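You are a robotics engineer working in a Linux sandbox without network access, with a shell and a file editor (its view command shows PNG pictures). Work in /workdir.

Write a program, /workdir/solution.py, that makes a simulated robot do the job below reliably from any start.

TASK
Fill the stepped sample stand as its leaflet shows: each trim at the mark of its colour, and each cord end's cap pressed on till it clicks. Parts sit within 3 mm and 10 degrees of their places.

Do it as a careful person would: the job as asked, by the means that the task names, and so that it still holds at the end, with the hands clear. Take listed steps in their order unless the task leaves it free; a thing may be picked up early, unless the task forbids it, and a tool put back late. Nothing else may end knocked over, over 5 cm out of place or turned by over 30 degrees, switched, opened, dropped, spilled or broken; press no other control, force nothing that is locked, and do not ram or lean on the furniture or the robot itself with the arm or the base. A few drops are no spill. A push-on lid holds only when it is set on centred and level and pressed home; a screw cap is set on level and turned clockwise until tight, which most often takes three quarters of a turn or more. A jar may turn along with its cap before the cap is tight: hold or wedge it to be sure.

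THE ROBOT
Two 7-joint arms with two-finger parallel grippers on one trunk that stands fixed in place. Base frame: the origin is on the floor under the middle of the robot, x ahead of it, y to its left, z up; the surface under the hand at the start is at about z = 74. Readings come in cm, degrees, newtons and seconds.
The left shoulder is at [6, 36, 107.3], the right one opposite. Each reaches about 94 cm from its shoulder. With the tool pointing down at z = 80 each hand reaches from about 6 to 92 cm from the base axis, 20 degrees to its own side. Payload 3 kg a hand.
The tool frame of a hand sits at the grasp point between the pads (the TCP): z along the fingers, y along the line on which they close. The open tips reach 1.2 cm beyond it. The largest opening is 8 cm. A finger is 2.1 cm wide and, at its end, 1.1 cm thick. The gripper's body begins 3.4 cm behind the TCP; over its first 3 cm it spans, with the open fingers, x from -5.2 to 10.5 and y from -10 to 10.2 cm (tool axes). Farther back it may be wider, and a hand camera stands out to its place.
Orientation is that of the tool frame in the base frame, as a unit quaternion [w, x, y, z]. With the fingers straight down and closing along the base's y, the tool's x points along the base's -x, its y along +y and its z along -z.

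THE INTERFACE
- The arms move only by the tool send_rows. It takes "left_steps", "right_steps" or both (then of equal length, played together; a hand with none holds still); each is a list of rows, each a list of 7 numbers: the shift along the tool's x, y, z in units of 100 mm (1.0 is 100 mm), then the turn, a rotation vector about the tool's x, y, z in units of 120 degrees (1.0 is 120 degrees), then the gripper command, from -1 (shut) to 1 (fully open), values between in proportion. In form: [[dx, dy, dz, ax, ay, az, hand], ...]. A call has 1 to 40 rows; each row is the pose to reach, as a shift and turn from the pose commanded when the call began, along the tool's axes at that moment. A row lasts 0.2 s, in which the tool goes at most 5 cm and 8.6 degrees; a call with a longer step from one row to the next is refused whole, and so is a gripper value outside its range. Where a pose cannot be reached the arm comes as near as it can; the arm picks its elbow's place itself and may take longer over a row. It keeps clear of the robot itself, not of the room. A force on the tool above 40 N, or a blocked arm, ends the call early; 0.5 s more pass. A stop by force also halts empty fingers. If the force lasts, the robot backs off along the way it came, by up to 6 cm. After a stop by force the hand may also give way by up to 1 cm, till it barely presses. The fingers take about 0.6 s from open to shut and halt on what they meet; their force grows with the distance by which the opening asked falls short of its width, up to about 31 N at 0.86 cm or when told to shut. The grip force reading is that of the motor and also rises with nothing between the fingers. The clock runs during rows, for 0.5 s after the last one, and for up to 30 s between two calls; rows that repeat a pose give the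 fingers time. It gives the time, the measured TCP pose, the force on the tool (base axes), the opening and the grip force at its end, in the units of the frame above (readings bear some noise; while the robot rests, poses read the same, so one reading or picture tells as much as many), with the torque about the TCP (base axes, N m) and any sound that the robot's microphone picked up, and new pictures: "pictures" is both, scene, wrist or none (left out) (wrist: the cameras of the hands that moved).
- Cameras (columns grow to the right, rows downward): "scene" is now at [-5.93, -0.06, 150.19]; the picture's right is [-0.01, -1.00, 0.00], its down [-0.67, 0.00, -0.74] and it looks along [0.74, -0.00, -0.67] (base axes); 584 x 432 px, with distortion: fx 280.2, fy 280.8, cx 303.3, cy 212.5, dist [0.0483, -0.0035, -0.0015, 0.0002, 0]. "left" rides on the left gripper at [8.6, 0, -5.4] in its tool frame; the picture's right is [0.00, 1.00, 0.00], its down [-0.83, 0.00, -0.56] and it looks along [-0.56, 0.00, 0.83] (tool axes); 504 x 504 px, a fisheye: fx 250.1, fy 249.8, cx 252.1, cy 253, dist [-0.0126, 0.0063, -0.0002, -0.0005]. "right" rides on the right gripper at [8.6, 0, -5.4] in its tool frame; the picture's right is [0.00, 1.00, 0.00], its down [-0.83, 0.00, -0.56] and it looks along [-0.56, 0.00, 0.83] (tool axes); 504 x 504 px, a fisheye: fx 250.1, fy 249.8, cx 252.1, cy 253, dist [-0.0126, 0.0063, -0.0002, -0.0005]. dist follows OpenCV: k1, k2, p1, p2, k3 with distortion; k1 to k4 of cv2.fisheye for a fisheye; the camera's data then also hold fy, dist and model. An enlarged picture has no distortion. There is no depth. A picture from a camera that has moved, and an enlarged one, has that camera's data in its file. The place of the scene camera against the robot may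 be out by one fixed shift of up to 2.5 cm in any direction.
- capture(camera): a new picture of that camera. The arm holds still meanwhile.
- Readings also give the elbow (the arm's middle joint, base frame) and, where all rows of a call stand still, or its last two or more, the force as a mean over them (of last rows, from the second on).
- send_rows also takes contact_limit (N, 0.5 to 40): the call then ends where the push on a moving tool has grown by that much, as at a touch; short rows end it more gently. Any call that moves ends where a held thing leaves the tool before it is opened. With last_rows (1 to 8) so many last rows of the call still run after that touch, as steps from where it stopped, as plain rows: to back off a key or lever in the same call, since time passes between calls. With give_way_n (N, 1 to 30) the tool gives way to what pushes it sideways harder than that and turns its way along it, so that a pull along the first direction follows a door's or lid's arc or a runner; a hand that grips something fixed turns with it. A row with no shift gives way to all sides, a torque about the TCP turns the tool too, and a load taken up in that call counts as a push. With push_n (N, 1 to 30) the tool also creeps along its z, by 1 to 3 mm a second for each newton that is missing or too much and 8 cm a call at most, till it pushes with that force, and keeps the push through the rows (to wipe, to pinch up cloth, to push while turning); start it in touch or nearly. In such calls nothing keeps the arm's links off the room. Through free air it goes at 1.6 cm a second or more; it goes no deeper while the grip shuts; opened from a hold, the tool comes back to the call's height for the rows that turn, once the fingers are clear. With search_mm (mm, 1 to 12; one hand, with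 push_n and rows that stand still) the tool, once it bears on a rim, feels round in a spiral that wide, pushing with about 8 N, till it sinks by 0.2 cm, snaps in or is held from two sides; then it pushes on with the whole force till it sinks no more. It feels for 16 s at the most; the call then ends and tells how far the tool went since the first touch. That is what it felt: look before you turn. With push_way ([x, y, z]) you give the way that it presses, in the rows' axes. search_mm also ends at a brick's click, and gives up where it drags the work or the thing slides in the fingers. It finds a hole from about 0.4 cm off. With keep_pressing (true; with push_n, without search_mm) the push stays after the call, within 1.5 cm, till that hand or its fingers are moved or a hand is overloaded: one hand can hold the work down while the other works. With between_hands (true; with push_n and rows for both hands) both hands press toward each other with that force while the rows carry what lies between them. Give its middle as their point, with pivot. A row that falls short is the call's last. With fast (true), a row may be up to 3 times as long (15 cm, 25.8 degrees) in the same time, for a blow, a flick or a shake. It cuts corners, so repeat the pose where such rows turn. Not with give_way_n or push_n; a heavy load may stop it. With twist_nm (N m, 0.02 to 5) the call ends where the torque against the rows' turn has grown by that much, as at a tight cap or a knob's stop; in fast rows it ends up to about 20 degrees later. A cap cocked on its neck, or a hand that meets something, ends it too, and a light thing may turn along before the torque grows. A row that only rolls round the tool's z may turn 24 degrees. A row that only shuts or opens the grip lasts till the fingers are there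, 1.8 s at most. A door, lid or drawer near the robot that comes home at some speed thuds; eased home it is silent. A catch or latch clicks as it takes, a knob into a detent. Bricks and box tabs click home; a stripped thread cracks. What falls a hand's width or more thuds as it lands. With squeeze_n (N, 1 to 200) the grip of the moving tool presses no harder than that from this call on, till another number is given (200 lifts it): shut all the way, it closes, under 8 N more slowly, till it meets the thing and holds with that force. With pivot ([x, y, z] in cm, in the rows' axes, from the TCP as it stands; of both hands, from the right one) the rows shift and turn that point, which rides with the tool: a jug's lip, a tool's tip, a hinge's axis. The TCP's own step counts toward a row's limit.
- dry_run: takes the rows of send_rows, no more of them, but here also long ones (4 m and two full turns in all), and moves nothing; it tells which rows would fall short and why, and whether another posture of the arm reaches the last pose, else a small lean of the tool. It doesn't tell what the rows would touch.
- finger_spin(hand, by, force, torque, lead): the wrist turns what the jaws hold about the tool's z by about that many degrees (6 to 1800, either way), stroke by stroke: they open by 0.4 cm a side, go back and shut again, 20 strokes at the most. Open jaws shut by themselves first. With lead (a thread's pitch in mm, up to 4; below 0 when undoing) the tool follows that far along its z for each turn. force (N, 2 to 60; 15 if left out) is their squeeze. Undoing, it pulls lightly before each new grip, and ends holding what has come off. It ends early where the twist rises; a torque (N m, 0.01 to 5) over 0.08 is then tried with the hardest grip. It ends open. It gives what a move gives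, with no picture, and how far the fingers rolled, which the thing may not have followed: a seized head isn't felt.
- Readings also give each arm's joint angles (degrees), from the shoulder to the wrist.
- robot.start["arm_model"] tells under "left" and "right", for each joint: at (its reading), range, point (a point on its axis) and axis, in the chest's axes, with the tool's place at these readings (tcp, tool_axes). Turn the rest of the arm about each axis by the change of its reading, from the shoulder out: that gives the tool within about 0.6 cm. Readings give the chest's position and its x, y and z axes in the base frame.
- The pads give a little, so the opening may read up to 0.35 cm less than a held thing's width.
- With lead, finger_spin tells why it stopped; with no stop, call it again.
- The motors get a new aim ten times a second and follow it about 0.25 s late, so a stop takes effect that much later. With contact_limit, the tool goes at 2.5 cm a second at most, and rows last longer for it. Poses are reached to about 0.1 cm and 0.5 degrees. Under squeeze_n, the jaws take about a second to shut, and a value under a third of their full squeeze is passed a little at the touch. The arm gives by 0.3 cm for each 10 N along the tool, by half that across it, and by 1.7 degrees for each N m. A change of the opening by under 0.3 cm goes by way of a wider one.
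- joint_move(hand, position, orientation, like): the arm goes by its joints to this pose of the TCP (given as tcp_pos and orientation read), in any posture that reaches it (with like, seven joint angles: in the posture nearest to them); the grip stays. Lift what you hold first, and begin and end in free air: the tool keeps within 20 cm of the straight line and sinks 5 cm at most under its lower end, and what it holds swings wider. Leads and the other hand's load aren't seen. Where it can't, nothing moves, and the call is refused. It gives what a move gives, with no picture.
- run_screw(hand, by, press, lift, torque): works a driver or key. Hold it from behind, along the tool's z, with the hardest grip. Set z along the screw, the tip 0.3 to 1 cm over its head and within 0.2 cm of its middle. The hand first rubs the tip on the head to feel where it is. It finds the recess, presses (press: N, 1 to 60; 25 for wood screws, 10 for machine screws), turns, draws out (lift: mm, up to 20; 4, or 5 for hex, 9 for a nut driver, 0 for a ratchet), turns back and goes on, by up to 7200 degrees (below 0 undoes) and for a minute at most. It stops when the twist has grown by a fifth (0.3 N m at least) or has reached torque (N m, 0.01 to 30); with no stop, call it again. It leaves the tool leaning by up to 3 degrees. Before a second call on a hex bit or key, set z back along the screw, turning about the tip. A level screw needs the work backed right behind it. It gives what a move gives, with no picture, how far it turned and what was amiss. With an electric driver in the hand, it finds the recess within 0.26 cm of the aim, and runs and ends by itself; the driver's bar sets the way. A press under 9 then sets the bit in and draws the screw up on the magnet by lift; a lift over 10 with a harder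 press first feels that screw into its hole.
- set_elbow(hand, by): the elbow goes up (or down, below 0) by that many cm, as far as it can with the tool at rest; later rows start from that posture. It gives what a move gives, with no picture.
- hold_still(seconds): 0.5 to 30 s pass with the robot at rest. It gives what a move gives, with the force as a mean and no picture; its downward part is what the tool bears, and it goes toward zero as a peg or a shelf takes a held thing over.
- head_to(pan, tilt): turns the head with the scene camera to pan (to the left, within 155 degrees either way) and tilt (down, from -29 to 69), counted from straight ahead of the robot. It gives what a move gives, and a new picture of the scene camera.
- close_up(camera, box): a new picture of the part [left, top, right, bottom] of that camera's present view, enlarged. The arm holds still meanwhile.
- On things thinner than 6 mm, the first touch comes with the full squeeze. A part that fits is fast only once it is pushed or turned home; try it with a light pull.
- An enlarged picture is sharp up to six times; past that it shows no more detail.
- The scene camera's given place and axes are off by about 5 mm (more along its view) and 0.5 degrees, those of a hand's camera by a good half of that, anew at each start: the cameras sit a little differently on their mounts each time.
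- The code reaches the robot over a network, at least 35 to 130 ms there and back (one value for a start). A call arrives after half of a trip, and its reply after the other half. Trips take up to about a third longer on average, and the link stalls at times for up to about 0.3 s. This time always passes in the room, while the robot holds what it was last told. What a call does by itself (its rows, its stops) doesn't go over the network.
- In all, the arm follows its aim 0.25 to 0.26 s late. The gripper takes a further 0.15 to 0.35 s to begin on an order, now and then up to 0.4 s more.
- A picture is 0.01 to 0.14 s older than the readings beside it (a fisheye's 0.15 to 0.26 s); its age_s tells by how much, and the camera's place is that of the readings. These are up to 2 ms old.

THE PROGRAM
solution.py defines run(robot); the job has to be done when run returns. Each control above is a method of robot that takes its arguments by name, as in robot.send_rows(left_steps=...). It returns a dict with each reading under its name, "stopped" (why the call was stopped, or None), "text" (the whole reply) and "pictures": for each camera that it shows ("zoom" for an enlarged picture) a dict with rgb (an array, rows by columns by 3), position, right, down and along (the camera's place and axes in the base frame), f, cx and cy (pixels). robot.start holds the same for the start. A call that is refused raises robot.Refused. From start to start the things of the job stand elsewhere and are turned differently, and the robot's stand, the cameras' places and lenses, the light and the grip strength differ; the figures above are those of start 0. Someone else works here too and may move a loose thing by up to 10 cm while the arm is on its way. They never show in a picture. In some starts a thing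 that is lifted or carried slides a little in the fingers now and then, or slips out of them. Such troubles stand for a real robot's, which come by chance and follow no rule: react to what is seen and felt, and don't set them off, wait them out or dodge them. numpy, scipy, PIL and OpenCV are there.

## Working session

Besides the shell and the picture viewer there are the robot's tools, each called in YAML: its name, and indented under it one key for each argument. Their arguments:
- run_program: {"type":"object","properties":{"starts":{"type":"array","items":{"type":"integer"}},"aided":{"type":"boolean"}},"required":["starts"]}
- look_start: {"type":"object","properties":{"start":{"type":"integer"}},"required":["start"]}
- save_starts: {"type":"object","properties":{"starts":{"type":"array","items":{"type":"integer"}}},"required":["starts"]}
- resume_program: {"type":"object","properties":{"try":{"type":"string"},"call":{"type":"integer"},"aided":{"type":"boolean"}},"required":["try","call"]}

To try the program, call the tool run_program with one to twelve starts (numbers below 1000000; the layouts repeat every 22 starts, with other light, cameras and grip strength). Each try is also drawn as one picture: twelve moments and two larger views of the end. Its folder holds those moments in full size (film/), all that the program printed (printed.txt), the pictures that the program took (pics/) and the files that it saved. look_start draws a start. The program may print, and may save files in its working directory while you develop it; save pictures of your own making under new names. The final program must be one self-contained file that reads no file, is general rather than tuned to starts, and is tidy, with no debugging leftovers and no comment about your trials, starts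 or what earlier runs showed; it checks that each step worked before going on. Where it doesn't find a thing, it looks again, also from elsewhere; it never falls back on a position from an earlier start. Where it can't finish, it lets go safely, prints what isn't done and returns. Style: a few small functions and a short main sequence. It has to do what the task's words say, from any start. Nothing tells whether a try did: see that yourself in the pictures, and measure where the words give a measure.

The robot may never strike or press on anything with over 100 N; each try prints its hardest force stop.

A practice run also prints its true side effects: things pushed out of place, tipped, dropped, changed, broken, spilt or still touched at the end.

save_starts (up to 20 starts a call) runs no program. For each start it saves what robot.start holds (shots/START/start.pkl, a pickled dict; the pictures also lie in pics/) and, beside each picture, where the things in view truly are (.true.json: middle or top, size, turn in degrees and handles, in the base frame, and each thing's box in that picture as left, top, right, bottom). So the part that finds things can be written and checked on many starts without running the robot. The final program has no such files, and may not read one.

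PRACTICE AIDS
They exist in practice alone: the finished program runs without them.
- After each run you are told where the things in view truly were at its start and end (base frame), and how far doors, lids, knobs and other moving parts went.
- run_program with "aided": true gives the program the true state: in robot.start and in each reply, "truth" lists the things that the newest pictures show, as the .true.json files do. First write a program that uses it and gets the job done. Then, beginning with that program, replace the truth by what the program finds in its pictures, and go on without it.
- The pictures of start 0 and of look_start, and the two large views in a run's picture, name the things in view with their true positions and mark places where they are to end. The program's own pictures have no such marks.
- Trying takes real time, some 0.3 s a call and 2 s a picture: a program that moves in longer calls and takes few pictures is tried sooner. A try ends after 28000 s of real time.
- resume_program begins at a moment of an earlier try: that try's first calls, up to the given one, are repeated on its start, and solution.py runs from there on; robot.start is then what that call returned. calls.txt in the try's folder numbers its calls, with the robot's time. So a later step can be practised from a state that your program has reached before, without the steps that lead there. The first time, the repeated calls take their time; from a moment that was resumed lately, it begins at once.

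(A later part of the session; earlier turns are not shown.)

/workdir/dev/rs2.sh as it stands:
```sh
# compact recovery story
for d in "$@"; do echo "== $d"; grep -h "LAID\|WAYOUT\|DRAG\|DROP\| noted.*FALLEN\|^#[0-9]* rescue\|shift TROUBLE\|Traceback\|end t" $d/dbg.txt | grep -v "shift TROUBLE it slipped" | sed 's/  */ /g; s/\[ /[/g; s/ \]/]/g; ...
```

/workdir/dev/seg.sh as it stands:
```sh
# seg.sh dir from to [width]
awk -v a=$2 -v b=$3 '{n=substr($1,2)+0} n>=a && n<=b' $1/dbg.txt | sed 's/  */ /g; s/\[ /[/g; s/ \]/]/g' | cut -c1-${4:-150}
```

run_program:
  starts: [70,71,72,73,74,75,76,77,78,79,80,81]

```text
start 70: the program ran to its end; ended at 719 s after 514 calls; force stops 0; side effects: none; picture: runs/039_start70/film.png
truly, at the start (base frame, cm): d-ring middle [64.7, 32.8, 76.2], turned -120.0 degrees; d-ring middle [77.5, 34.2, 76.3], turned -120.0 degrees; d-ring middle [78.2, 25.0, 76.4], turned -120.0 degrees; d-ring middle [68.5, 39.4, 76.6], turned -120.0 degrees; strap slider middle [73.7, 27.6, 76.3], turned -120.0 degrees; strap slider middle [73.0, 36.8, 76.3], turned -120.0 degrees; strap slider middle [82.0, 31.6, 76.3], turned -120.0 degrees; cord end bell middle [77.0, -27.8, 76.2], turned -89.0 degrees; cord end bell middle [76.8, -17.4, 76.2], turned -89.0 degrees; cord end bell middle [76.9, -22.6, 76.2], turned -89.0 degrees; cord bead middle [70.5, -10.3, 75.1], turned -116.0 degrees; cord bead middle [69.7, 12.5, 75.1], turned -98.0 degrees; cord bead middle [69.2, -4.5, 75.1], turned -65.0 degrees; cord end cap middle [70.5, -22.7, 75.8], turned -89.0 degrees; cord end cap middle [70.6, -27.9, 75.8], turned -89.0 degrees; cord end cap middle [70.4, -17.5, 75.8], turned -89.0 degrees
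truly, at the end (base frame, cm): d-ring middle [88.7, 12.8, 80.1], turned -90.0 degrees; d-ring middle [88.7, 6.4, 80.2], turned -90.0 degrees; d-ring middle [88.7, -0.6, 80.3], turned -90.0 degrees; d-ring middle [88.7, -8.2, 80.5], turned -90.0 degrees; strap slider middle [83.2, 10.8, 78.6], turned -90.0 degrees; strap slider middle [83.2, 2.4, 78.6], turned -90.0 degrees; strap slider middle [83.2, -6.6, 78.6], turned -90.0 degrees; cord end bell middle [77.3, 14.0, 76.9], turned -59.0 degrees; cord end bell middle [77.3, 9.2, 76.9], turned -89.0 degrees; cord end bell middle [77.3, 4.3, 76.9], turned -120.0 degrees; cord bead middle [77.3, -0.8, 76.7], turned -93.0 degrees; cord bead middle [77.3, -5.7, 76.7], turned -107.0 degrees; cord bead middle [77.2, -10.4, 76.7], turned -65.0 degrees; cord end cap middle [77.3, 14.0, 78.6], turned -74.0 degrees; cord end cap middle [77.3, 9.2, 78.6], turned -89.0 degrees; cord end cap middle [77.3, 4.3, 78.6], turned -91.0 degrees

start 71: the program ran to its end; ended at 800 s after 549 calls; force stops 0; side effects: none; picture: runs/039_start71/film.png
truly, at the start (base frame, cm): d-ring middle [69.6, 28.2, 76.2], turned -107.0 degrees; d-ring middle [81.7, 32.5, 76.3], turned -107.0 degrees; d-ring middle [84.5, 23.7, 76.4], turned -107.0 degrees; d-ring middle [71.8, 35.5, 76.6], turned -107.0 degrees; strap slider middle [79.6, 25.2, 76.3], turned -107.0 degrees; strap slider middle [76.7, 34.0, 76.3], turned -107.0 degrees; strap slider middle [86.7, 31.0, 76.3], turned -107.0 degrees; cord end bell middle [71.6, -27.8, 76.2], turned -77.0 degrees; cord end bell middle [69.3, -17.7, 76.2], turned -77.0 degrees; cord end bell middle [70.4, -22.8, 76.2], turned -77.0 degrees; cord bead middle [70.6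, -6.4, 75.1], turned -77.0 degrees; cord bead middle [70.3, 14.9, 75.1], turned -64.0 degrees; cord bead middle [69.5, 3.4, 75.1], turned -53.0 degrees; cord end cap middle [64.2, -24.2, 75.8], turned -77.0 degrees; cord end cap middle [65.4, -29.3, 75.8], turned -77.0 degrees; cord end cap middle [63.0, -19.1, 75.8], turned -77.0 degrees
truly, at the end (base frame, cm): d-ring middle [88.7, 12.8, 80.1], turned -90.0 degrees; d-ring middle [88.7, 6.4, 80.2], turned -90.0 degrees; d-ring middle [88.7, -0.6, 80.3], turned -90.0 degrees; d-ring middle [88.7, -8.3, 80.5], turned -90.0 degrees; strap slider middle [83.2, 10.8, 78.6], turned -90.0 degrees; strap slider middle [83.2, 2.3, 78.6], turned -90.0 degrees; strap slider middle [83.2, -6.7, 78.6], turned -90.0 degrees; cord end bell middle [77.3, 13.9, 76.9], turned -47.0 degrees; cord end bell middle [77.3, 9.1, 76.9], turned -76.0 degrees; cord end bell middle [77.2, 4.4, 76.9], turned -107.0 degrees; cord bead middle [77.3, -0.8, 76.7], turned -55.0 degrees; cord bead middle [77.2, -5.7, 76.7], turned -72.0 degrees; cord bead middle [77.3, -10.5, 76.7], turned -53.0 degrees; cord end cap middle [77.3, 13.9, 78.6], turned -68.0 degrees; cord end cap middle [77.3, 9.1, 78.6], turned -77.0 degrees; cord end cap middle [77.2, 4.4, 78.6], turned -77.0 degrees
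green bead: it is no longer where it was

start 72: the program ran to its end; ended at 751 s after 519 calls; force stops 0; side effects: none; picture: runs/039_start72/film.png
truly, at the start (base frame, cm): d-ring middle [68.6, 23.6, 76.2], turned -55.0 degrees; d-ring middle [72.9, 35.8, 76.3], turned -55.0 degrees; d-ring middle [81.5, 32.5, 76.4], turned -55.0 degrees; d-ring middle [64.3, 29.8, 76.6], turned -55.0 degrees; strap slider middle [77.2, 29.5, 76.3], turned -55.0 degrees; strap slider middle [68.6, 32.8, 76.3], turned -55.0 degrees; strap slider middle [77.1, 38.7, 76.3], turned -55.0 degrees; cord end bell middle [82.8, -31.0, 76.2], turned -121.0 degrees; cord end bell middle [88.2, -22.1, 76.2], turned -121.0 degrees; cord end bell middle [85.5, -26.6, 76.2], turned -121.0 degrees; cord bead middle [61.5, 1.4, 75.1], turned -125.0 degrees; cord bead middle [68.1, 15.1, 75.1], turned -61.0 degrees; cord bead middle [69.4, -7.5, 75.1], turned -109.0 degrees; cord end cap middle [80.0, -23.3, 75.8], turned -121.0 degrees; cord end cap middle [77.3, -27.8, 75.8], turned -121.0 degrees; cord end cap middle [82.7, -18.8, 75.8], turned -121.0 degrees
truly, at the end (base frame, cm): d-ring middle [88.7, 12.8, 80.1], turned -90.0 degrees; d-ring middle [88.7, 6.3, 80.2], turned -90.0 degrees; d-ring middle [88.7, -0.6, 80.3], turned -90.0 degrees; d-ring middle [88.7, -8.2, 80.5], turned -90.0 degrees; strap slider middle [83.2, 10.7, 78.6], turned -91.0 degrees; strap slider middle [83.2, 2.3, 78.6], turned -90.0 degrees; strap slider middle [83.2, -6.6, 78.6], turned -90.0 degrees; cord end bell middle [77.3, 13.9, 76.9], turned -117.0 degrees; cord end bell middle [77.3, 9.2, 76.9], turned -98.0 degrees; cord end bell middle [77.3, 4.4, 76.9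], turned -121.0 degrees; cord bead middle [77.3, -0.8, 76.7], turned -110.0 degrees; cord bead middle [77.2, -5.6, 76.7], turned -39.0 degrees; cord bead middle [77.3, -10.4, 76.7], turned -91.0 degrees; cord end cap middle [77.3, 13.9, 78.6], turned -121.0 degrees; cord end cap middle [77.3, 9.2, 78.6], turned -121.0 degrees; cord end cap middle [77.3, 4.4, 78.6], turned -120.0 degrees
purple bead: it is no longer where it was

start 73: the program ran to its end; ended at 738 s after 519 calls; force stops 0; side effects: none; picture: runs/039_start73/film.png
truly, at the start (base frame, cm): d-ring middle [70.0, 23.6, 76.2], turned -73.0 degrees; d-ring middle [77.7, 33.9, 76.3], turned -73.0 degrees; d-ring middle [84.9, 28.1, 76.4], turned -73.0 degrees; d-ring middle [67.8, 30.9, 76.6], turned -73.0 degrees; strap slider middle [79.9, 26.6, 76.3], turned -73.0 degrees; strap slider middle [72.7, 32.4, 76.3], turned -73.0 degrees; strap slider middle [82.7, 35.4, 76.3], turned -73.0 degrees; cord end bell middle [85.0, -30.2, 76.2], turned -96.0 degrees; cord end bell middle [86.1, -19.8, 76.2], turned -96.0 degrees; cord end bell middle [85.5, -25.0, 76.2], turned -96.0 degrees; cord bead middle [67.7, -4.0, 75.1], turned -118.0 degrees; cord bead middle [68.6, 13.1, 75.1], turned -66.0 degrees; cord bead middle [70.5, 1.5, 75.1], turned -114.0 degrees; cord end cap middle [79.2, -24.3, 75.8], turned -96.0 degrees; cord end cap middle [78.6, -29.5, 75.8], turned -96.0 degrees; cord end cap middle [79.7, -19.1, 75.8], turned -96.0 degrees
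truly, at the end (base frame, cm): d-ring middle [88.7, 12.8, 80.1], turned -89.0 degrees; d-ring middle [88.7, 6.4, 80.2], turned -90.0 degrees; d-ring middle [88.7, -0.7, 80.3], turned -90.0 degrees; d-ring middle [88.7, -8.2, 80.5], turned -90.0 degrees; strap slider middle [83.2, 10.8, 78.6], turned -90.0 degrees; strap slider middle [83.2, 2.4, 78.6], turned -90.0 degrees; strap slider middle [83.2, -6.6, 78.6], turned -90.0 degrees; cord end bell middle [77.3, 13.9, 76.9], turned -88.0 degrees; cord end bell middle [77.3, 9.2, 76.9], turned -72.0 degrees; cord end bell middle [77.3, 4.4, 76.9], turned -96.0 degrees; cord bead middle [77.3, -0.8, 76.7], turned -103.0 degrees; cord bead middle [77.3, -5.7, 76.7], turned -52.0 degrees; cord bead middle [77.3, -10.4, 76.7], turned -98.0 degrees; cord end cap middle [77.3, 13.9, 78.6], turned -93.0 degrees; cord end cap middle [77.3, 9.2, 78.6], turned -95.0 degrees; cord end cap middle [77.3, 4.4, 78.6], turned -94.0 degrees

start 74: the program ran to its end; ended at 735 s after 520 calls; force stops 0; side effects: none; picture: runs/039_start74/film.png
truly, at the start (base frame, cm): d-ring middle [69.0, 25.3, 76.2], turned -80.0 degrees; d-ring middle [77.9, 34.7, 76.3], turned -80.0 degrees; d-ring middle [84.4, 28.1, 76.4], turned -80.0 degrees; d-ring middle [67.6, 32.8, 76.6], turned -80.0 degrees; strap slider middle [79.2, 27.2, 76.3], turned -80.0 degrees; strap slider middle [72.8, 33.7, 76.3], turned -80.0 degrees; strap slider middle [83.0, 35.6, 76.3], turned -80.0 degrees; cord end bell middle [85.7, -30.6, 76.2], turned -62.0 degrees; cord end bell middle [80.8, -21.4, 76.2], turned -62.0 degrees; cord end bell middle [83.3, -26.0, 76.2], turned -62.0 degrees; cord bead middle [63.0, -0.5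, 75.1], turned -62.0 degrees; cord bead middle [71.3, 17.5, 75.1], turned -96.0 degrees; cord bead middle [69.8, -2.1, 75.1], turned -89.0 degrees; cord end cap middle [77.6, -29.0, 75.8], turned -62.0 degrees; cord end cap middle [80.0, -33.6, 75.8], turned -62.0 degrees; cord end cap middle [75.2, -24.4, 75.8], turned -62.0 degrees
truly, at the end (base frame, cm): d-ring middle [88.7, 12.8, 80.1], turned -91.0 degrees; d-ring middle [88.7, 6.4, 80.2], turned -91.0 degrees; d-ring middle [88.7, -0.6, 80.3], turned -90.0 degrees; d-ring middle [88.7, -8.2, 80.5], turned -90.0 degrees; strap slider middle [83.2, 10.8, 78.6], turned -90.0 degrees; strap slider middle [83.2, 2.4, 78.6], turned -90.0 degrees; strap slider middle [83.2, -6.6, 78.6], turned -90.0 degrees; cord end bell middle [77.3, 14.0, 76.9], turned -32.0 degrees; cord end bell middle [77.3, 9.2, 76.9], turned -62.0 degrees; cord end bell middle [77.3, 4.4, 76.9], turned -92.0 degrees; cord bead middle [77.3, -0.8, 76.7], turned -46.0 degrees; cord bead middle [77.3, -5.6, 76.7], turned -74.0 degrees; cord bead middle [77.3, -10.4, 76.7], turned -90.0 degrees; cord end cap middle [77.3, 14.0, 78.6], turned -54.0 degrees; cord end cap middle [77.3, 9.2, 78.6], turned -62.0 degrees; cord end cap middle [77.3, 4.4, 78.6], turned -61.0 degrees

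start 75: the program ran to its end; ended at 751 s after 519 calls; force stops 0; side effects: none; picture: runs/039_start75/film.png
truly, at the start (base frame, cm): d-ring middle [60.5, 28.3, 76.2], turned -99.0 degrees; d-ring middle [71.9, 34.1, 76.3], turned -99.0 degrees; d-ring middle [75.9, 25.8, 76.4], turned -99.0 degrees; d-ring middle [61.7, 35.8, 76.6], turned -99.0 degrees; strap slider middle [70.7, 26.6, 76.3], turned -99.0 degrees; strap slider middle [66.8, 35.0, 76.3], turned -99.0 degrees; strap slider middle [77.1, 33.3, 76.3], turned -99.0 degrees; cord end bell middle [83.9, -31.6, 76.2], turned -118.0 degrees; cord end bell middle [88.8, -22.4, 76.2], turned -118.0 degrees; cord end bell middle [86.4, -27.0, 76.2], turned -118.0 degrees; cord bead middle [66.2, -10.1, 75.1], turned -57.0 degrees; cord bead middle [65.5, 7.6, 75.1], turned -129.0 degrees; cord bead middle [65.0, 0.1, 75.1], turned -76.0 degrees; cord end cap middle [80.7, -24.0, 75.8], turned -118.0 degrees; cord end cap middle [78.3, -28.5, 75.8], turned -118.0 degrees; cord end cap middle [83.2, -19.4, 75.8], turned -118.0 degrees
truly, at the end (base frame, cm): d-ring middle [88.7, 12.8, 80.1], turned -90.0 degrees; d-ring middle [88.7, 6.4, 80.2], turned -91.0 degrees; d-ring middle [88.7, -0.6, 80.3], turned -90.0 degrees; d-ring middle [88.7, -8.2, 80.5], turned -90.0 degrees; strap slider middle [83.2, 10.8, 78.6], turned -90.0 degrees; strap slider middle [83.2, 2.4, 78.6], turned -90.0 degrees; strap slider middle [83.2, -6.6, 78.6], turned -90.0 degrees; cord end bell middle [77.3, 14.0, 76.9], turned -111.0 degrees; cord end bell middle [77.3, 9.2, 76.9], turned -97.0 degrees; cord end bell middle [77.3, 4.4, 76.9], turned -120.0 degrees; cord bead middle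 [77.4, -0.8, 76.7], turned -35.0 degrees; cord bead middle [77.3, -5.6, 76.7], turned -138.0 degrees; cord bead middle [77.3, -10.4, 76.7], turned -75.0 degrees; cord end cap middle [77.3, 14.0, 78.6], turned -121.0 degrees; cord end cap middle [77.3, 9.2, 78.6], turned -120.0 degrees; cord end cap middle [77.3, 4.4, 78.6], turned -120.0 degrees

start 76: the program ran to its end; ended at 736 s after 522 calls; force stops 0; side effects: none; picture: runs/039_start76/film.png
truly, at the start (base frame, cm): d-ring middle [67.5, 25.9, 76.2], turned -86.0 degrees; d-ring middle [77.3, 34.2, 76.3], turned -86.0 degrees; d-ring middle [83.0, 27.0, 76.4], turned -86.0 degrees; d-ring middle [67.0, 33.5, 76.6], turned -86.0 degrees; strap slider middle [77.9, 26.6, 76.3], turned -86.0 degrees; strap slider middle [72.2, 33.8, 76.3], turned -86.0 degrees; strap slider middle [82.5, 34.5, 76.3], turned -86.0 degrees; cord end bell middle [78.3, -30.5, 76.2], turned -60.0 degrees; cord end bell middle [73.2, -21.5, 76.2], turned -60.0 degrees; cord end bell middle [75.7, -26.0, 76.2], turned -60.0 degrees; cord bead middle [69.0, -8.0, 75.1], turned -66.0 degrees; cord bead middle [64.6, 11.5, 75.1], turned -117.0 degrees; cord bead middle [69.8, 10.1, 75.1], turned -64.0 degrees; cord end cap middle [70.2, -29.2, 75.8], turned -60.0 degrees; cord end cap middle [72.8, -33.7, 75.8], turned -60.0 degrees; cord end cap middle [67.6, -24.7, 75.8], turned -60.0 degrees
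truly, at the end (base frame, cm): d-ring middle [88.7, 12.8, 80.1], turned -91.0 degrees; d-ring middle [88.7, 6.4, 80.2], turned -90.0 degrees; d-ring middle [88.7, -0.6, 80.3], turned -90.0 degrees; d-ring middle [88.7, -8.2, 80.5], turned -90.0 degrees; strap slider middle [83.2, 10.9, 78.6], turned -90.0 degrees; strap slider middle [83.2, 2.4, 78.6], turned -90.0 degrees; strap slider middle [83.2, -6.6, 78.6], turned -90.0 degrees; cord end bell middle [77.3, 14.0, 76.9], turned -31.0 degrees; cord end bell middle [77.3, 9.2, 76.9], turned -60.0 degrees; cord end bell middle [77.3, 4.4, 76.9], turned -11.0 degrees; cord bead middle [77.3, -0.9, 76.7], turned -44.0 degrees; cord bead middle [77.3, -5.6, 76.7], turned -118.0 degrees; cord bead middle [77.3, -10.5, 76.7], turned -55.0 degrees; cord end cap middle [77.3, 14.0, 78.6], turned -54.0 degrees; cord end cap middle [77.3, 9.2, 78.6], turned -45.0 degrees; cord end cap middle [77.3, 4.4, 78.6], turned -61.0 degrees

start 77: the program ran to its end; ended at 819 s after 538 calls; force stops 0; side effects: none; picture: runs/039_start77/film.png
truly, at the start (base frame, cm): d-ring middle [62.6, 23.9, 76.2], turned -77.0 degrees; d-ring middle [71.1, 33.6, 76.3], turned -77.0 degrees; d-ring middle [77.8, 27.4, 76.4], turned -77.0 degrees; d-ring middle [61.0, 31.3, 76.6], turned -77.0 degrees; strap slider middle [72.8, 26.2, 76.3], turned -77.0 degrees; strap slider middle [66.0, 32.5, 76.3], turned -77.0 degrees; strap slider middle [76.2, 34.8, 76.3], turned -77.0 degrees; cord end bell middle [82.8, -29.1, 76.2], turned -72.0 degrees; cord end bell middle [79.6, -19.3, 76.2], turned -72.0 degrees; cord end bell middle [81.2, -24.2, 76.2], turned -72.0 degrees; cord bead middle [63.7, -4.4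, 75.1], turned -112.0 degrees; cord bead middle [69.0, 11.1, 75.1], turned -113.0 degrees; cord bead middle [66.8, 0.2, 75.1], turned -105.0 degrees; cord end cap middle [75.1, -26.2, 75.8], turned -72.0 degrees; cord end cap middle [76.8, -31.1, 75.8], turned -72.0 degrees; cord end cap middle [73.5, -21.2, 75.8], turned -72.0 degrees
truly, at the end (base frame, cm): d-ring middle [88.7, 12.8, 80.1], turned -91.0 degrees; d-ring middle [88.7, 6.5, 80.2], turned -90.0 degrees; d-ring middle [88.7, -0.5, 80.3], turned -90.0 degrees; d-ring middle [88.7, -8.1, 80.5], turned -90.0 degrees; strap slider middle [83.2, 10.8, 78.6], turned -89.0 degrees; strap slider middle [83.2, 2.5, 78.6], turned -90.0 degrees; strap slider middle [83.2, -6.5, 78.6], turned -90.0 degrees; cord end bell middle [77.3, 14.1, 76.9], turned -36.0 degrees; cord end bell middle [77.3, 9.3, 76.9], turned -65.0 degrees; cord end bell middle [77.4, 4.5, 76.9], turned -102.0 degrees; cord bead middle [77.3, -0.7, 76.7], turned -97.0 degrees; cord bead middle [77.4, -5.5, 76.7], turned -90.0 degrees; cord bead middle [77.3, -10.4, 76.7], turned -105.0 degrees; cord end cap middle [77.3, 14.1, 78.6], turned -63.0 degrees; cord end cap middle [77.3, 9.3, 78.6], turned -70.0 degrees; cord end cap middle [77.4, 4.5, 78.6], turned -70.0 degrees
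black D-ring: it slipped out

start 78: the program ran to its end; ended at 732 s after 522 calls; force stops 0; side effects: none; picture: runs/039_start78/film.png
truly, at the start (base frame, cm): d-ring middle [68.6, 30.3, 76.2], turned -95.0 degrees; d-ring middle [79.7, 36.9, 76.3], turned -95.0 degrees; d-ring middle [84.1, 28.8, 76.4], turned -95.0 degrees; d-ring middle [69.3, 37.8, 76.6], turned -95.0 degrees; strap slider middle [79.0, 29.3, 76.3], turned -95.0 degrees; strap slider middle [74.5, 37.4, 76.3], turned -95.0 degrees; strap slider middle [84.8, 36.4, 76.3], turned -95.0 degrees; cord end bell middle [84.4, -32.6, 76.2], turned -85.0 degrees; cord end bell middle [83.5, -22.3, 76.2], turned -85.0 degrees; cord end bell middle [84.0, -27.4, 76.2], turned -85.0 degrees; cord bead middle [71.3, -16.6, 75.1], turned -104.0 degrees; cord bead middle [69.6, -2.3, 75.1], turned -70.0 degrees; cord bead middle [66.4, 8.0, 75.1], turned -63.0 degrees; cord end cap middle [77.6, -27.9, 75.8], turned -85.0 degrees; cord end cap middle [78.0, -33.1, 75.8], turned -85.0 degrees; cord end cap middle [77.2, -22.8, 75.8], turned -85.0 degrees
truly, at the end (base frame, cm): d-ring middle [88.7, 12.8, 80.1], turned -91.0 degrees; d-ring middle [88.7, 6.3, 80.2], turned -90.0 degrees; d-ring middle [88.7, -0.7, 80.3], turned -90.0 degrees; d-ring middle [88.7, -8.3, 80.5], turned -90.0 degrees; strap slider middle [83.2, 10.8, 78.6], turned -91.0 degrees; strap slider middle [83.2, 2.4, 78.6], turned -90.0 degrees; strap slider middle [83.2, -6.6, 78.6], turned -90.0 degrees; cord end bell middle [77.3, 14.0, 76.9], turned -56.0 degrees; cord end bell middle [77.3, 9.2, 76.9], turned -86.0 degrees; cord end bell middle [77.3, 4.4, 76.9], turned -116.0 degrees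; cord bead middle [77.3, -0.8, 76.7], turned -81.0 degrees; cord bead middle [77.3, -5.6, 76.7], turned -85.0 degrees; cord bead middle [77.3, -10.5, 76.7], turned -64.0 degrees; cord end cap middle [77.3, 14.0, 78.6], turned -72.0 degrees; cord end cap middle [77.3, 9.2, 78.6], turned -87.0 degrees; cord end cap middle [77.3, 4.4, 78.6], turned -87.0 degrees

start 79: the program ran to its end; ended at 740 s after 514 calls; force stops 0; side effects: none; picture: runs/039_start79/film.png
truly, at the start (base frame, cm): d-ring middle [71.5, 32.6, 76.2], turned -108.0 degrees; d-ring middle [83.7, 36.7, 76.3], turned -108.0 degrees; d-ring middle [86.3, 27.9, 76.4], turned -108.0 degrees; d-ring middle [73.7, 39.9, 76.6], turned -108.0 degrees; strap slider middle [81.4, 29.5, 76.3], turned -108.0 degrees; strap slider middle [78.7, 38.3, 76.3], turned -108.0 degrees; strap slider middle [88.6, 35.2, 76.3], turned -108.0 degrees; cord end bell middle [79.3, -33.1, 76.2], turned -98.0 degrees; cord end bell middle [80.8, -22.8, 76.2], turned -98.0 degrees; cord end bell middle [80.1, -28.0, 76.2], turned -98.0 degrees; cord bead middle [62.5, -2.1, 75.1], turned -118.0 degrees; cord bead middle [65.0, 9.2, 75.1], turned -91.0 degrees; cord bead middle [64.8, 2.6, 75.1], turned -83.0 degrees; cord end cap middle [73.7, -27.0, 75.8], turned -98.0 degrees; cord end cap middle [73.0, -32.2, 75.8], turned -98.0 degrees; cord end cap middle [74.5, -21.9, 75.8], turned -98.0 degrees
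truly, at the end (base frame, cm): d-ring middle [88.7, 12.8, 80.1], turned -90.0 degrees; d-ring middle [88.7, 6.3, 80.2], turned -90.0 degrees; d-ring middle [88.7, -0.7, 80.3], turned -90.0 degrees; d-ring middle [88.7, -8.2, 80.5], turned -90.0 degrees; strap slider middle [83.2, 10.8, 78.6], turned -90.0 degrees; strap slider middle [83.2, 2.4, 78.6], turned -90.0 degrees; strap slider middle [83.2, -6.6, 78.6], turned -90.0 degrees; cord end bell middle [77.3, 14.0, 76.9], turned -84.0 degrees; cord end bell middle [77.3, 9.2, 76.9], turned -61.0 degrees; cord end bell middle [77.3, 4.4, 76.9], turned -98.0 degrees; cord bead middle [77.3, -0.8, 76.7], turned -103.0 degrees; cord bead middle [77.3, -5.7, 76.7], turned -69.0 degrees; cord bead middle [77.3, -10.5, 76.7], turned -92.0 degrees; cord end cap middle [77.3, 14.0, 78.6], turned -97.0 degrees; cord end cap middle [77.3, 9.2, 78.6], turned -95.0 degrees; cord end cap middle [77.3, 4.4, 78.6], turned -98.0 degrees

start 80: the program ran to its end; ended at 730 s after 518 calls; force stops 0; side effects: none; picture: runs/039_start80/film.png
truly, at the start (base frame, cm): d-ring middle [70.1, 26.7, 76.2], turned -91.0 degrees; d-ring middle [80.6, 34.2, 76.3], turned -91.0 degrees; d-ring middle [85.7, 26.5, 76.4], turned -91.0 degrees; d-ring middle [70.2, 34.3, 76.6], turned -91.0 degrees; strap slider middle [80.5, 26.6, 76.3], turned -91.0 degrees; strap slider middle [75.4, 34.3, 76.3], turned -91.0 degrees; strap slider middle [85.8, 34.1, 76.3], turned -91.0 degrees; cord end bell middle [71.9, -28.3, 76.2], turned -76.0 degrees; cord end bell middle [69.4, -18.2, 76.2], turned -76.0 degrees; cord end bell middle [70.6, -23.3, 76.2], turned -76.0 degrees; cord bead middle [65.8, -11.1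, 75.1], turned -100.0 degrees; cord bead middle [64.1, 10.6, 75.1], turned -63.0 degrees; cord bead middle [66.3, -2.6, 75.1], turned -122.0 degrees; cord end cap middle [64.4, -24.8, 75.8], turned -76.0 degrees; cord end cap middle [65.7, -29.9, 75.8], turned -76.0 degrees; cord end cap middle [63.2, -19.8, 75.8], turned -76.0 degrees
truly, at the end (base frame, cm): d-ring middle [88.7, 12.9, 80.1], turned -90.0 degrees; d-ring middle [88.7, 6.4, 80.2], turned -90.0 degrees; d-ring middle [88.7, -0.6, 80.3], turned -90.0 degrees; d-ring middle [88.7, -8.2, 80.5], turned -90.0 degrees; strap slider middle [83.2, 10.9, 78.6], turned -90.0 degrees; strap slider middle [83.2, 2.4, 78.6], turned -90.0 degrees; strap slider middle [83.2, -6.6, 78.6], turned -90.0 degrees; cord end bell middle [77.4, 14.0, 76.9], turned -36.0 degrees; cord end bell middle [77.3, 9.2, 76.9], turned -76.0 degrees; cord end bell middle [77.4, 4.4, 76.9], turned -106.0 degrees; cord bead middle [77.4, -0.8, 76.7], turned -78.0 degrees; cord bead middle [77.3, -5.6, 76.7], turned -68.0 degrees; cord bead middle [77.3, -10.4, 76.7], turned -107.0 degrees; cord end cap middle [77.4, 14.0, 78.6], turned -66.0 degrees; cord end cap middle [77.3, 9.2, 78.6], turned -61.0 degrees; cord end cap middle [77.4, 4.4, 78.6], turned -75.0 degrees

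start 81: the program ran to its end; ended at 1118 s after 753 calls; force stops 0; side effects: none; picture: runs/039_start81/film.png
truly, at the start (base frame, cm): d-ring middle [65.0, 24.8, 76.2], turned -69.0 degrees; d-ring middle [72.1, 35.6, 76.3], turned -69.0 degrees; d-ring middle [79.6, 30.3, 76.4], turned -69.0 degrees; d-ring middle [62.3, 31.9, 76.6], turned -69.0 degrees; strap slider middle [74.8, 28.5, 76.3], turned -69.0 degrees; strap slider middle [67.2, 33.8, 76.3], turned -69.0 degrees; strap slider middle [77.0, 37.4, 76.3], turned -69.0 degrees; cord end bell middle [79.2, -32.9, 76.2], turned -99.0 degrees; cord end bell middle [80.9, -22.6, 76.2], turned -99.0 degrees; cord end bell middle [80.0, -27.7, 76.2], turned -99.0 degrees; cord bead middle [77.1, -16.0, 75.1], turned -96.0 degrees; cord bead middle [66.3, 10.2, 75.1], turned -68.0 degrees; cord bead middle [64.8, 1.3, 75.1], turned -95.0 degrees; cord end cap middle [73.7, -26.7, 75.8], turned -99.0 degrees; cord end cap middle [72.8, -31.8, 75.8], turned -99.0 degrees; cord end cap middle [74.5, -21.6, 75.8], turned -99.0 degrees
truly, at the end (base frame, cm): d-ring middle [88.7, 12.8, 80.1], turned -90.0 degrees; d-ring middle [88.7, 6.4, 80.2], turned -90.0 degrees; d-ring middle [88.7, -0.6, 80.3], turned -90.0 degrees; d-ring middle [88.7, -8.2, 80.5], turned 90.0 degrees; strap slider middle [83.2, 10.8, 78.6], turned -90.0 degrees; strap slider middle [83.2, 2.4, 78.6], turned -90.0 degrees; strap slider middle [83.2, -6.7, 78.6], turned -90.0 degrees; cord end bell middle [77.3, 13.9, 76.9], turned -64.0 degrees; cord end bell middle [77.3, 9.2, 76.9], turned -143.0 degrees; cord end bell middle [77.3, 4.4, 76.9], turned -114.0 degrees; cord bead middle [77.3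, -0.8, 76.7], turned -126.0 degrees; cord bead middle [77.3, -5.7, 76.7], turned -77.0 degrees; cord bead middle [77.3, -10.4, 76.7], turned -96.0 degrees; cord end cap middle [77.3, 13.9, 78.6], turned -97.0 degrees; cord end cap middle [77.3, 9.2, 78.6], turned -98.0 degrees; cord end cap middle [77.3, 4.4, 78.6], turned -61.0 degrees
green D-ring: stopped in row 4 (right hand): the held thing left the tool; the commanded pose is now the measured one
red bell: stopped in row 8 (right hand): the held thing left the tool; the commanded pose is now the measured one
yellow cap: the fingers did not get round it
```

```bash
cd /workdir; W=130 sh dev/rs2.sh runs/039_start77 runs/039_start81; grep -n "yellow cap" runs/039_start81/dbg.txt | cut -c1-200; n=$(grep "did not get round" runs/039_start81/dbg.txt | head -1 | sed 's/^#//; s/ .*//'); sh dev/seg.sh runs/039_start81 $((n-14)) $((n+1)) 200; python dev/lowstat2.py 'runs/039_*' | tail -12
```

```text
== runs/039_start77
#538 end t 818.7 real 854
== runs/039_start81
#68 !! stopped in row 4 (right hand): the held thing left the tool; the commanded pose is now the measured one
#191 rescue green D-ring 0.71 left span 5.2 pitch 109 to [-10. -8. -1.35] up 0.0 180
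#233 rescue green D-ring 0.28 right span 5.0 pitch 59 to [10.8 -0. 3.2] up 1.0 0
#386 !! stopped in row 8 (right hand): the held thing left the tool; the commanded pose is now the measured one
#460 rescue red bell 0.94 right span 2.2 pitch 59 to [5.75 -10. 1.6] up 1.0 -0
#579 !! the fingers did not get round it
#753 end t 1118.2 real 1132
16:#44    noted yellow cap 0.81 [ 74.47 -21.53  75.7 ] tilt 0 az 0 hd -0 sunk 0.0 
194:#392    noted yellow cap 0.79 [ 74.5  -21.66  75.7 ] tilt 0 az 0 hd -0 sunk 0.0 
290:#569 route yellow cap 0.99 right span 2.2 pitch 24 cam +1 from [ 74.5  -21.66  74.8 ] 0 to [2.28 2.6  2.2 ] up 1.0 0 t 877.7
291:#573    look yellow cap sc 0.91 d [-0.06  0.    0.  ] [0. 0. 0.] at [ 74.44 -21.66  74.8 ] gap 3.34
297:#585    anyway 2 yellow cap 0.84 [ 77.27 -22.59  75.98] tilt 112 az 7 hd -9 sunk 0.0
298:#597    anyway 3 yellow cap 0.90 [ 77.31 -22.59  75.7 ] tilt 0 az 0 hd -0 sunk 0.0
299:#597    noted yellow cap 0.90 [ 77.31 -22.59  75.7 ] tilt 0 az 0 hd -0 sunk 0.0 
300:#597 survey yellow cap [ 72 -27] 9 t 911.7
303:#605 route yellow cap 0.99 right span 2.2 pitch 24 cam +1 from [ 77.31 -22.59  74.8 ] 0 to [2.28 2.6  2.2 ] up 1.0 0 t 924.2
304:#611    look yellow cap sc 0.91 d [-0.04 -0.03  0.  ] [0. 0. 0.] at [ 77.27 -22.62  74.8 ] gap 3.4
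309:#620    held yellow cap sc 0.94 d [-0.18 -0.04 -0.  ] [-0. -0. -0.] at [73.93  4.29 79.47] gap 2.01
312:#623    LOWER yellow cap True [ 0.09  0.05 -0.21] F [-0.7 -0.1  0.8] heard: snap [] [  39   64  -13   66   -3   30 -141]
314:#629    look yellow cap sc 0.88 d [ 0.06 -0.01  0.  ] [ 0.  0. -0.] at [77.26  4.28 77.68] gap 3.0
370:#739    look yellow cap sc 0.88 d [ 0.05 -0.01  0.  ] [ 0.  0. -0.] at [77.27  4.31 77.72] gap 3.17
#568 stand [-0. 0.02 0.02] 0.00 12
#569 look red cap sc 0.87 d [-0. -0.03 0.] [0. 0. 0.] at [77.21 13.89 77.72] gap 3.04
#569 route yellow cap 0.99 right span 2.2 pitch 24 cam +1 from [74.5 -21.66 74.8] 0 to [2.28 2.6 2.2] up 1.0 0 t 877.7
#573 look yellow cap sc 0.91 d [-0.06 0. 0.] [0. 0. 0.] at [74.44 -21.66 74.8] gap 3.34
#575 guard True [-0.17 0.01 0.04]
#576 guard True [0.01 -0.07 0.02]
#577 grip 0.0 [74.92 -21.74 77.49] F [0.4 -1. 0.] [15 46 -5 104 -14 5 -152]
#579 shift TROUBLE the fingers did not get round it
14 green D-ring   right {'.': 10, 'o+': 1}  heldx direct -0.07 other -0.05 dx dir 0.03
14 blue D-ring    right {'.': 10, 'o-': 2}  heldx direct -0.06 other -0.03 dx dir 0.01
14 black D-ring   left  {'.': 10, 'o-': 2}  heldx direct -0.11 other -0.07 dx dir -0.02
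 8 yellow slider  left  {'.': 11, 'o+': 1}  heldx direct -0.07 other -0.02 dx dir 0.02
 8 purple slider  left  {'.': 9, 'o0': 1, 'o+': 1, 'o-': 1}  heldx direct -0.07 other -0.08 dx dir 0.00
 8 orange slider  left  {'.': 8, 'o-': 2, 'o0': 2}  heldx direct -0.09 other -0.10 dx dir 0.01
 8 green D-ring   left  {'.': 8, 'o-': 1}  heldx direct -0.07 other -0.09 dx dir 0.00
 8 blue D-ring    left  {'.': 11, 'o-': 1}  heldx direct -0.07 other -0.10 dx dir 0.00
 2 yellow bell    right {'.': 11, 'o-': 1}  heldx direct -0.05 other -0.15 dx dir -0.01
 2 red bell       right {'.': 11}  heldx direct -0.00 other 0.00 dx dir 0.01
 2 blue bell      right {'.': 11, 'o-': 1}  heldx direct -0.07 other -0.10 dx dir -0.00
39_70:............ 39_71:...........o 39_72:..........o 39_73:..........oo 39_74:...........o 39_75:..........oo 39_76:.........ooo 39_77:........ooo 39_78:........oooo 39_79:............ 39_80:............ 39_81:........o
```

View /workdir/runs/039_start81/film.png

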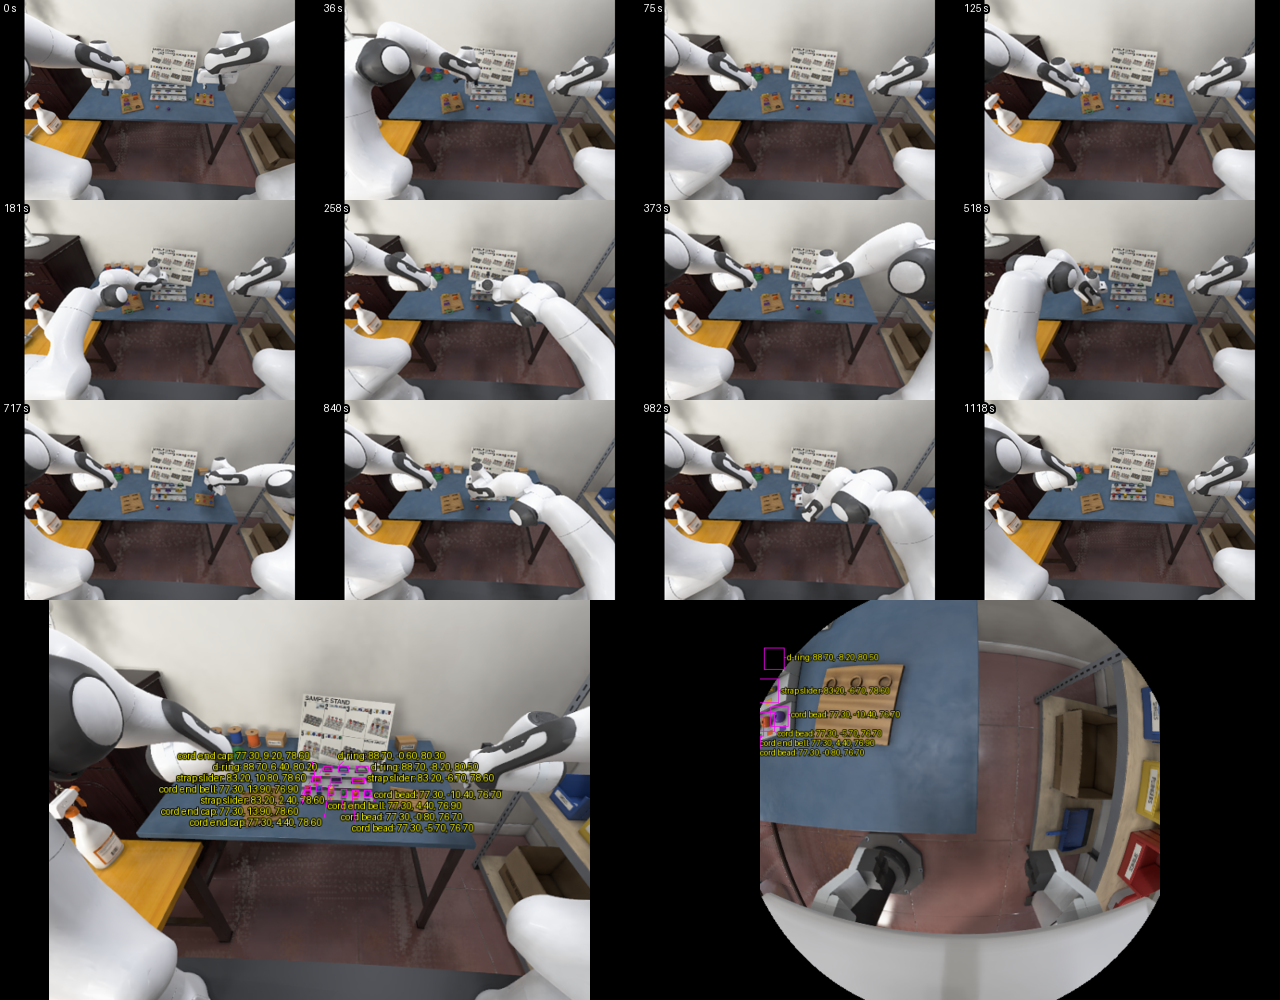

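```bash
cd /workdir; cp dev/sol.py solution.py; cmp dev/sol.py solution.py && grep -nE "open\(|pickle|imwrite|truth|DEBUG|_log|start [0-9]" solution.py; python -m pyflakes solution.py 2>/dev/null; python -c "import ast;ast.parse(open('solution.py').read());print('ok')"; md5sum solution.py
```

```text
ok
0017a783e6e2d7830566e12e1536d0be  solution.py
```

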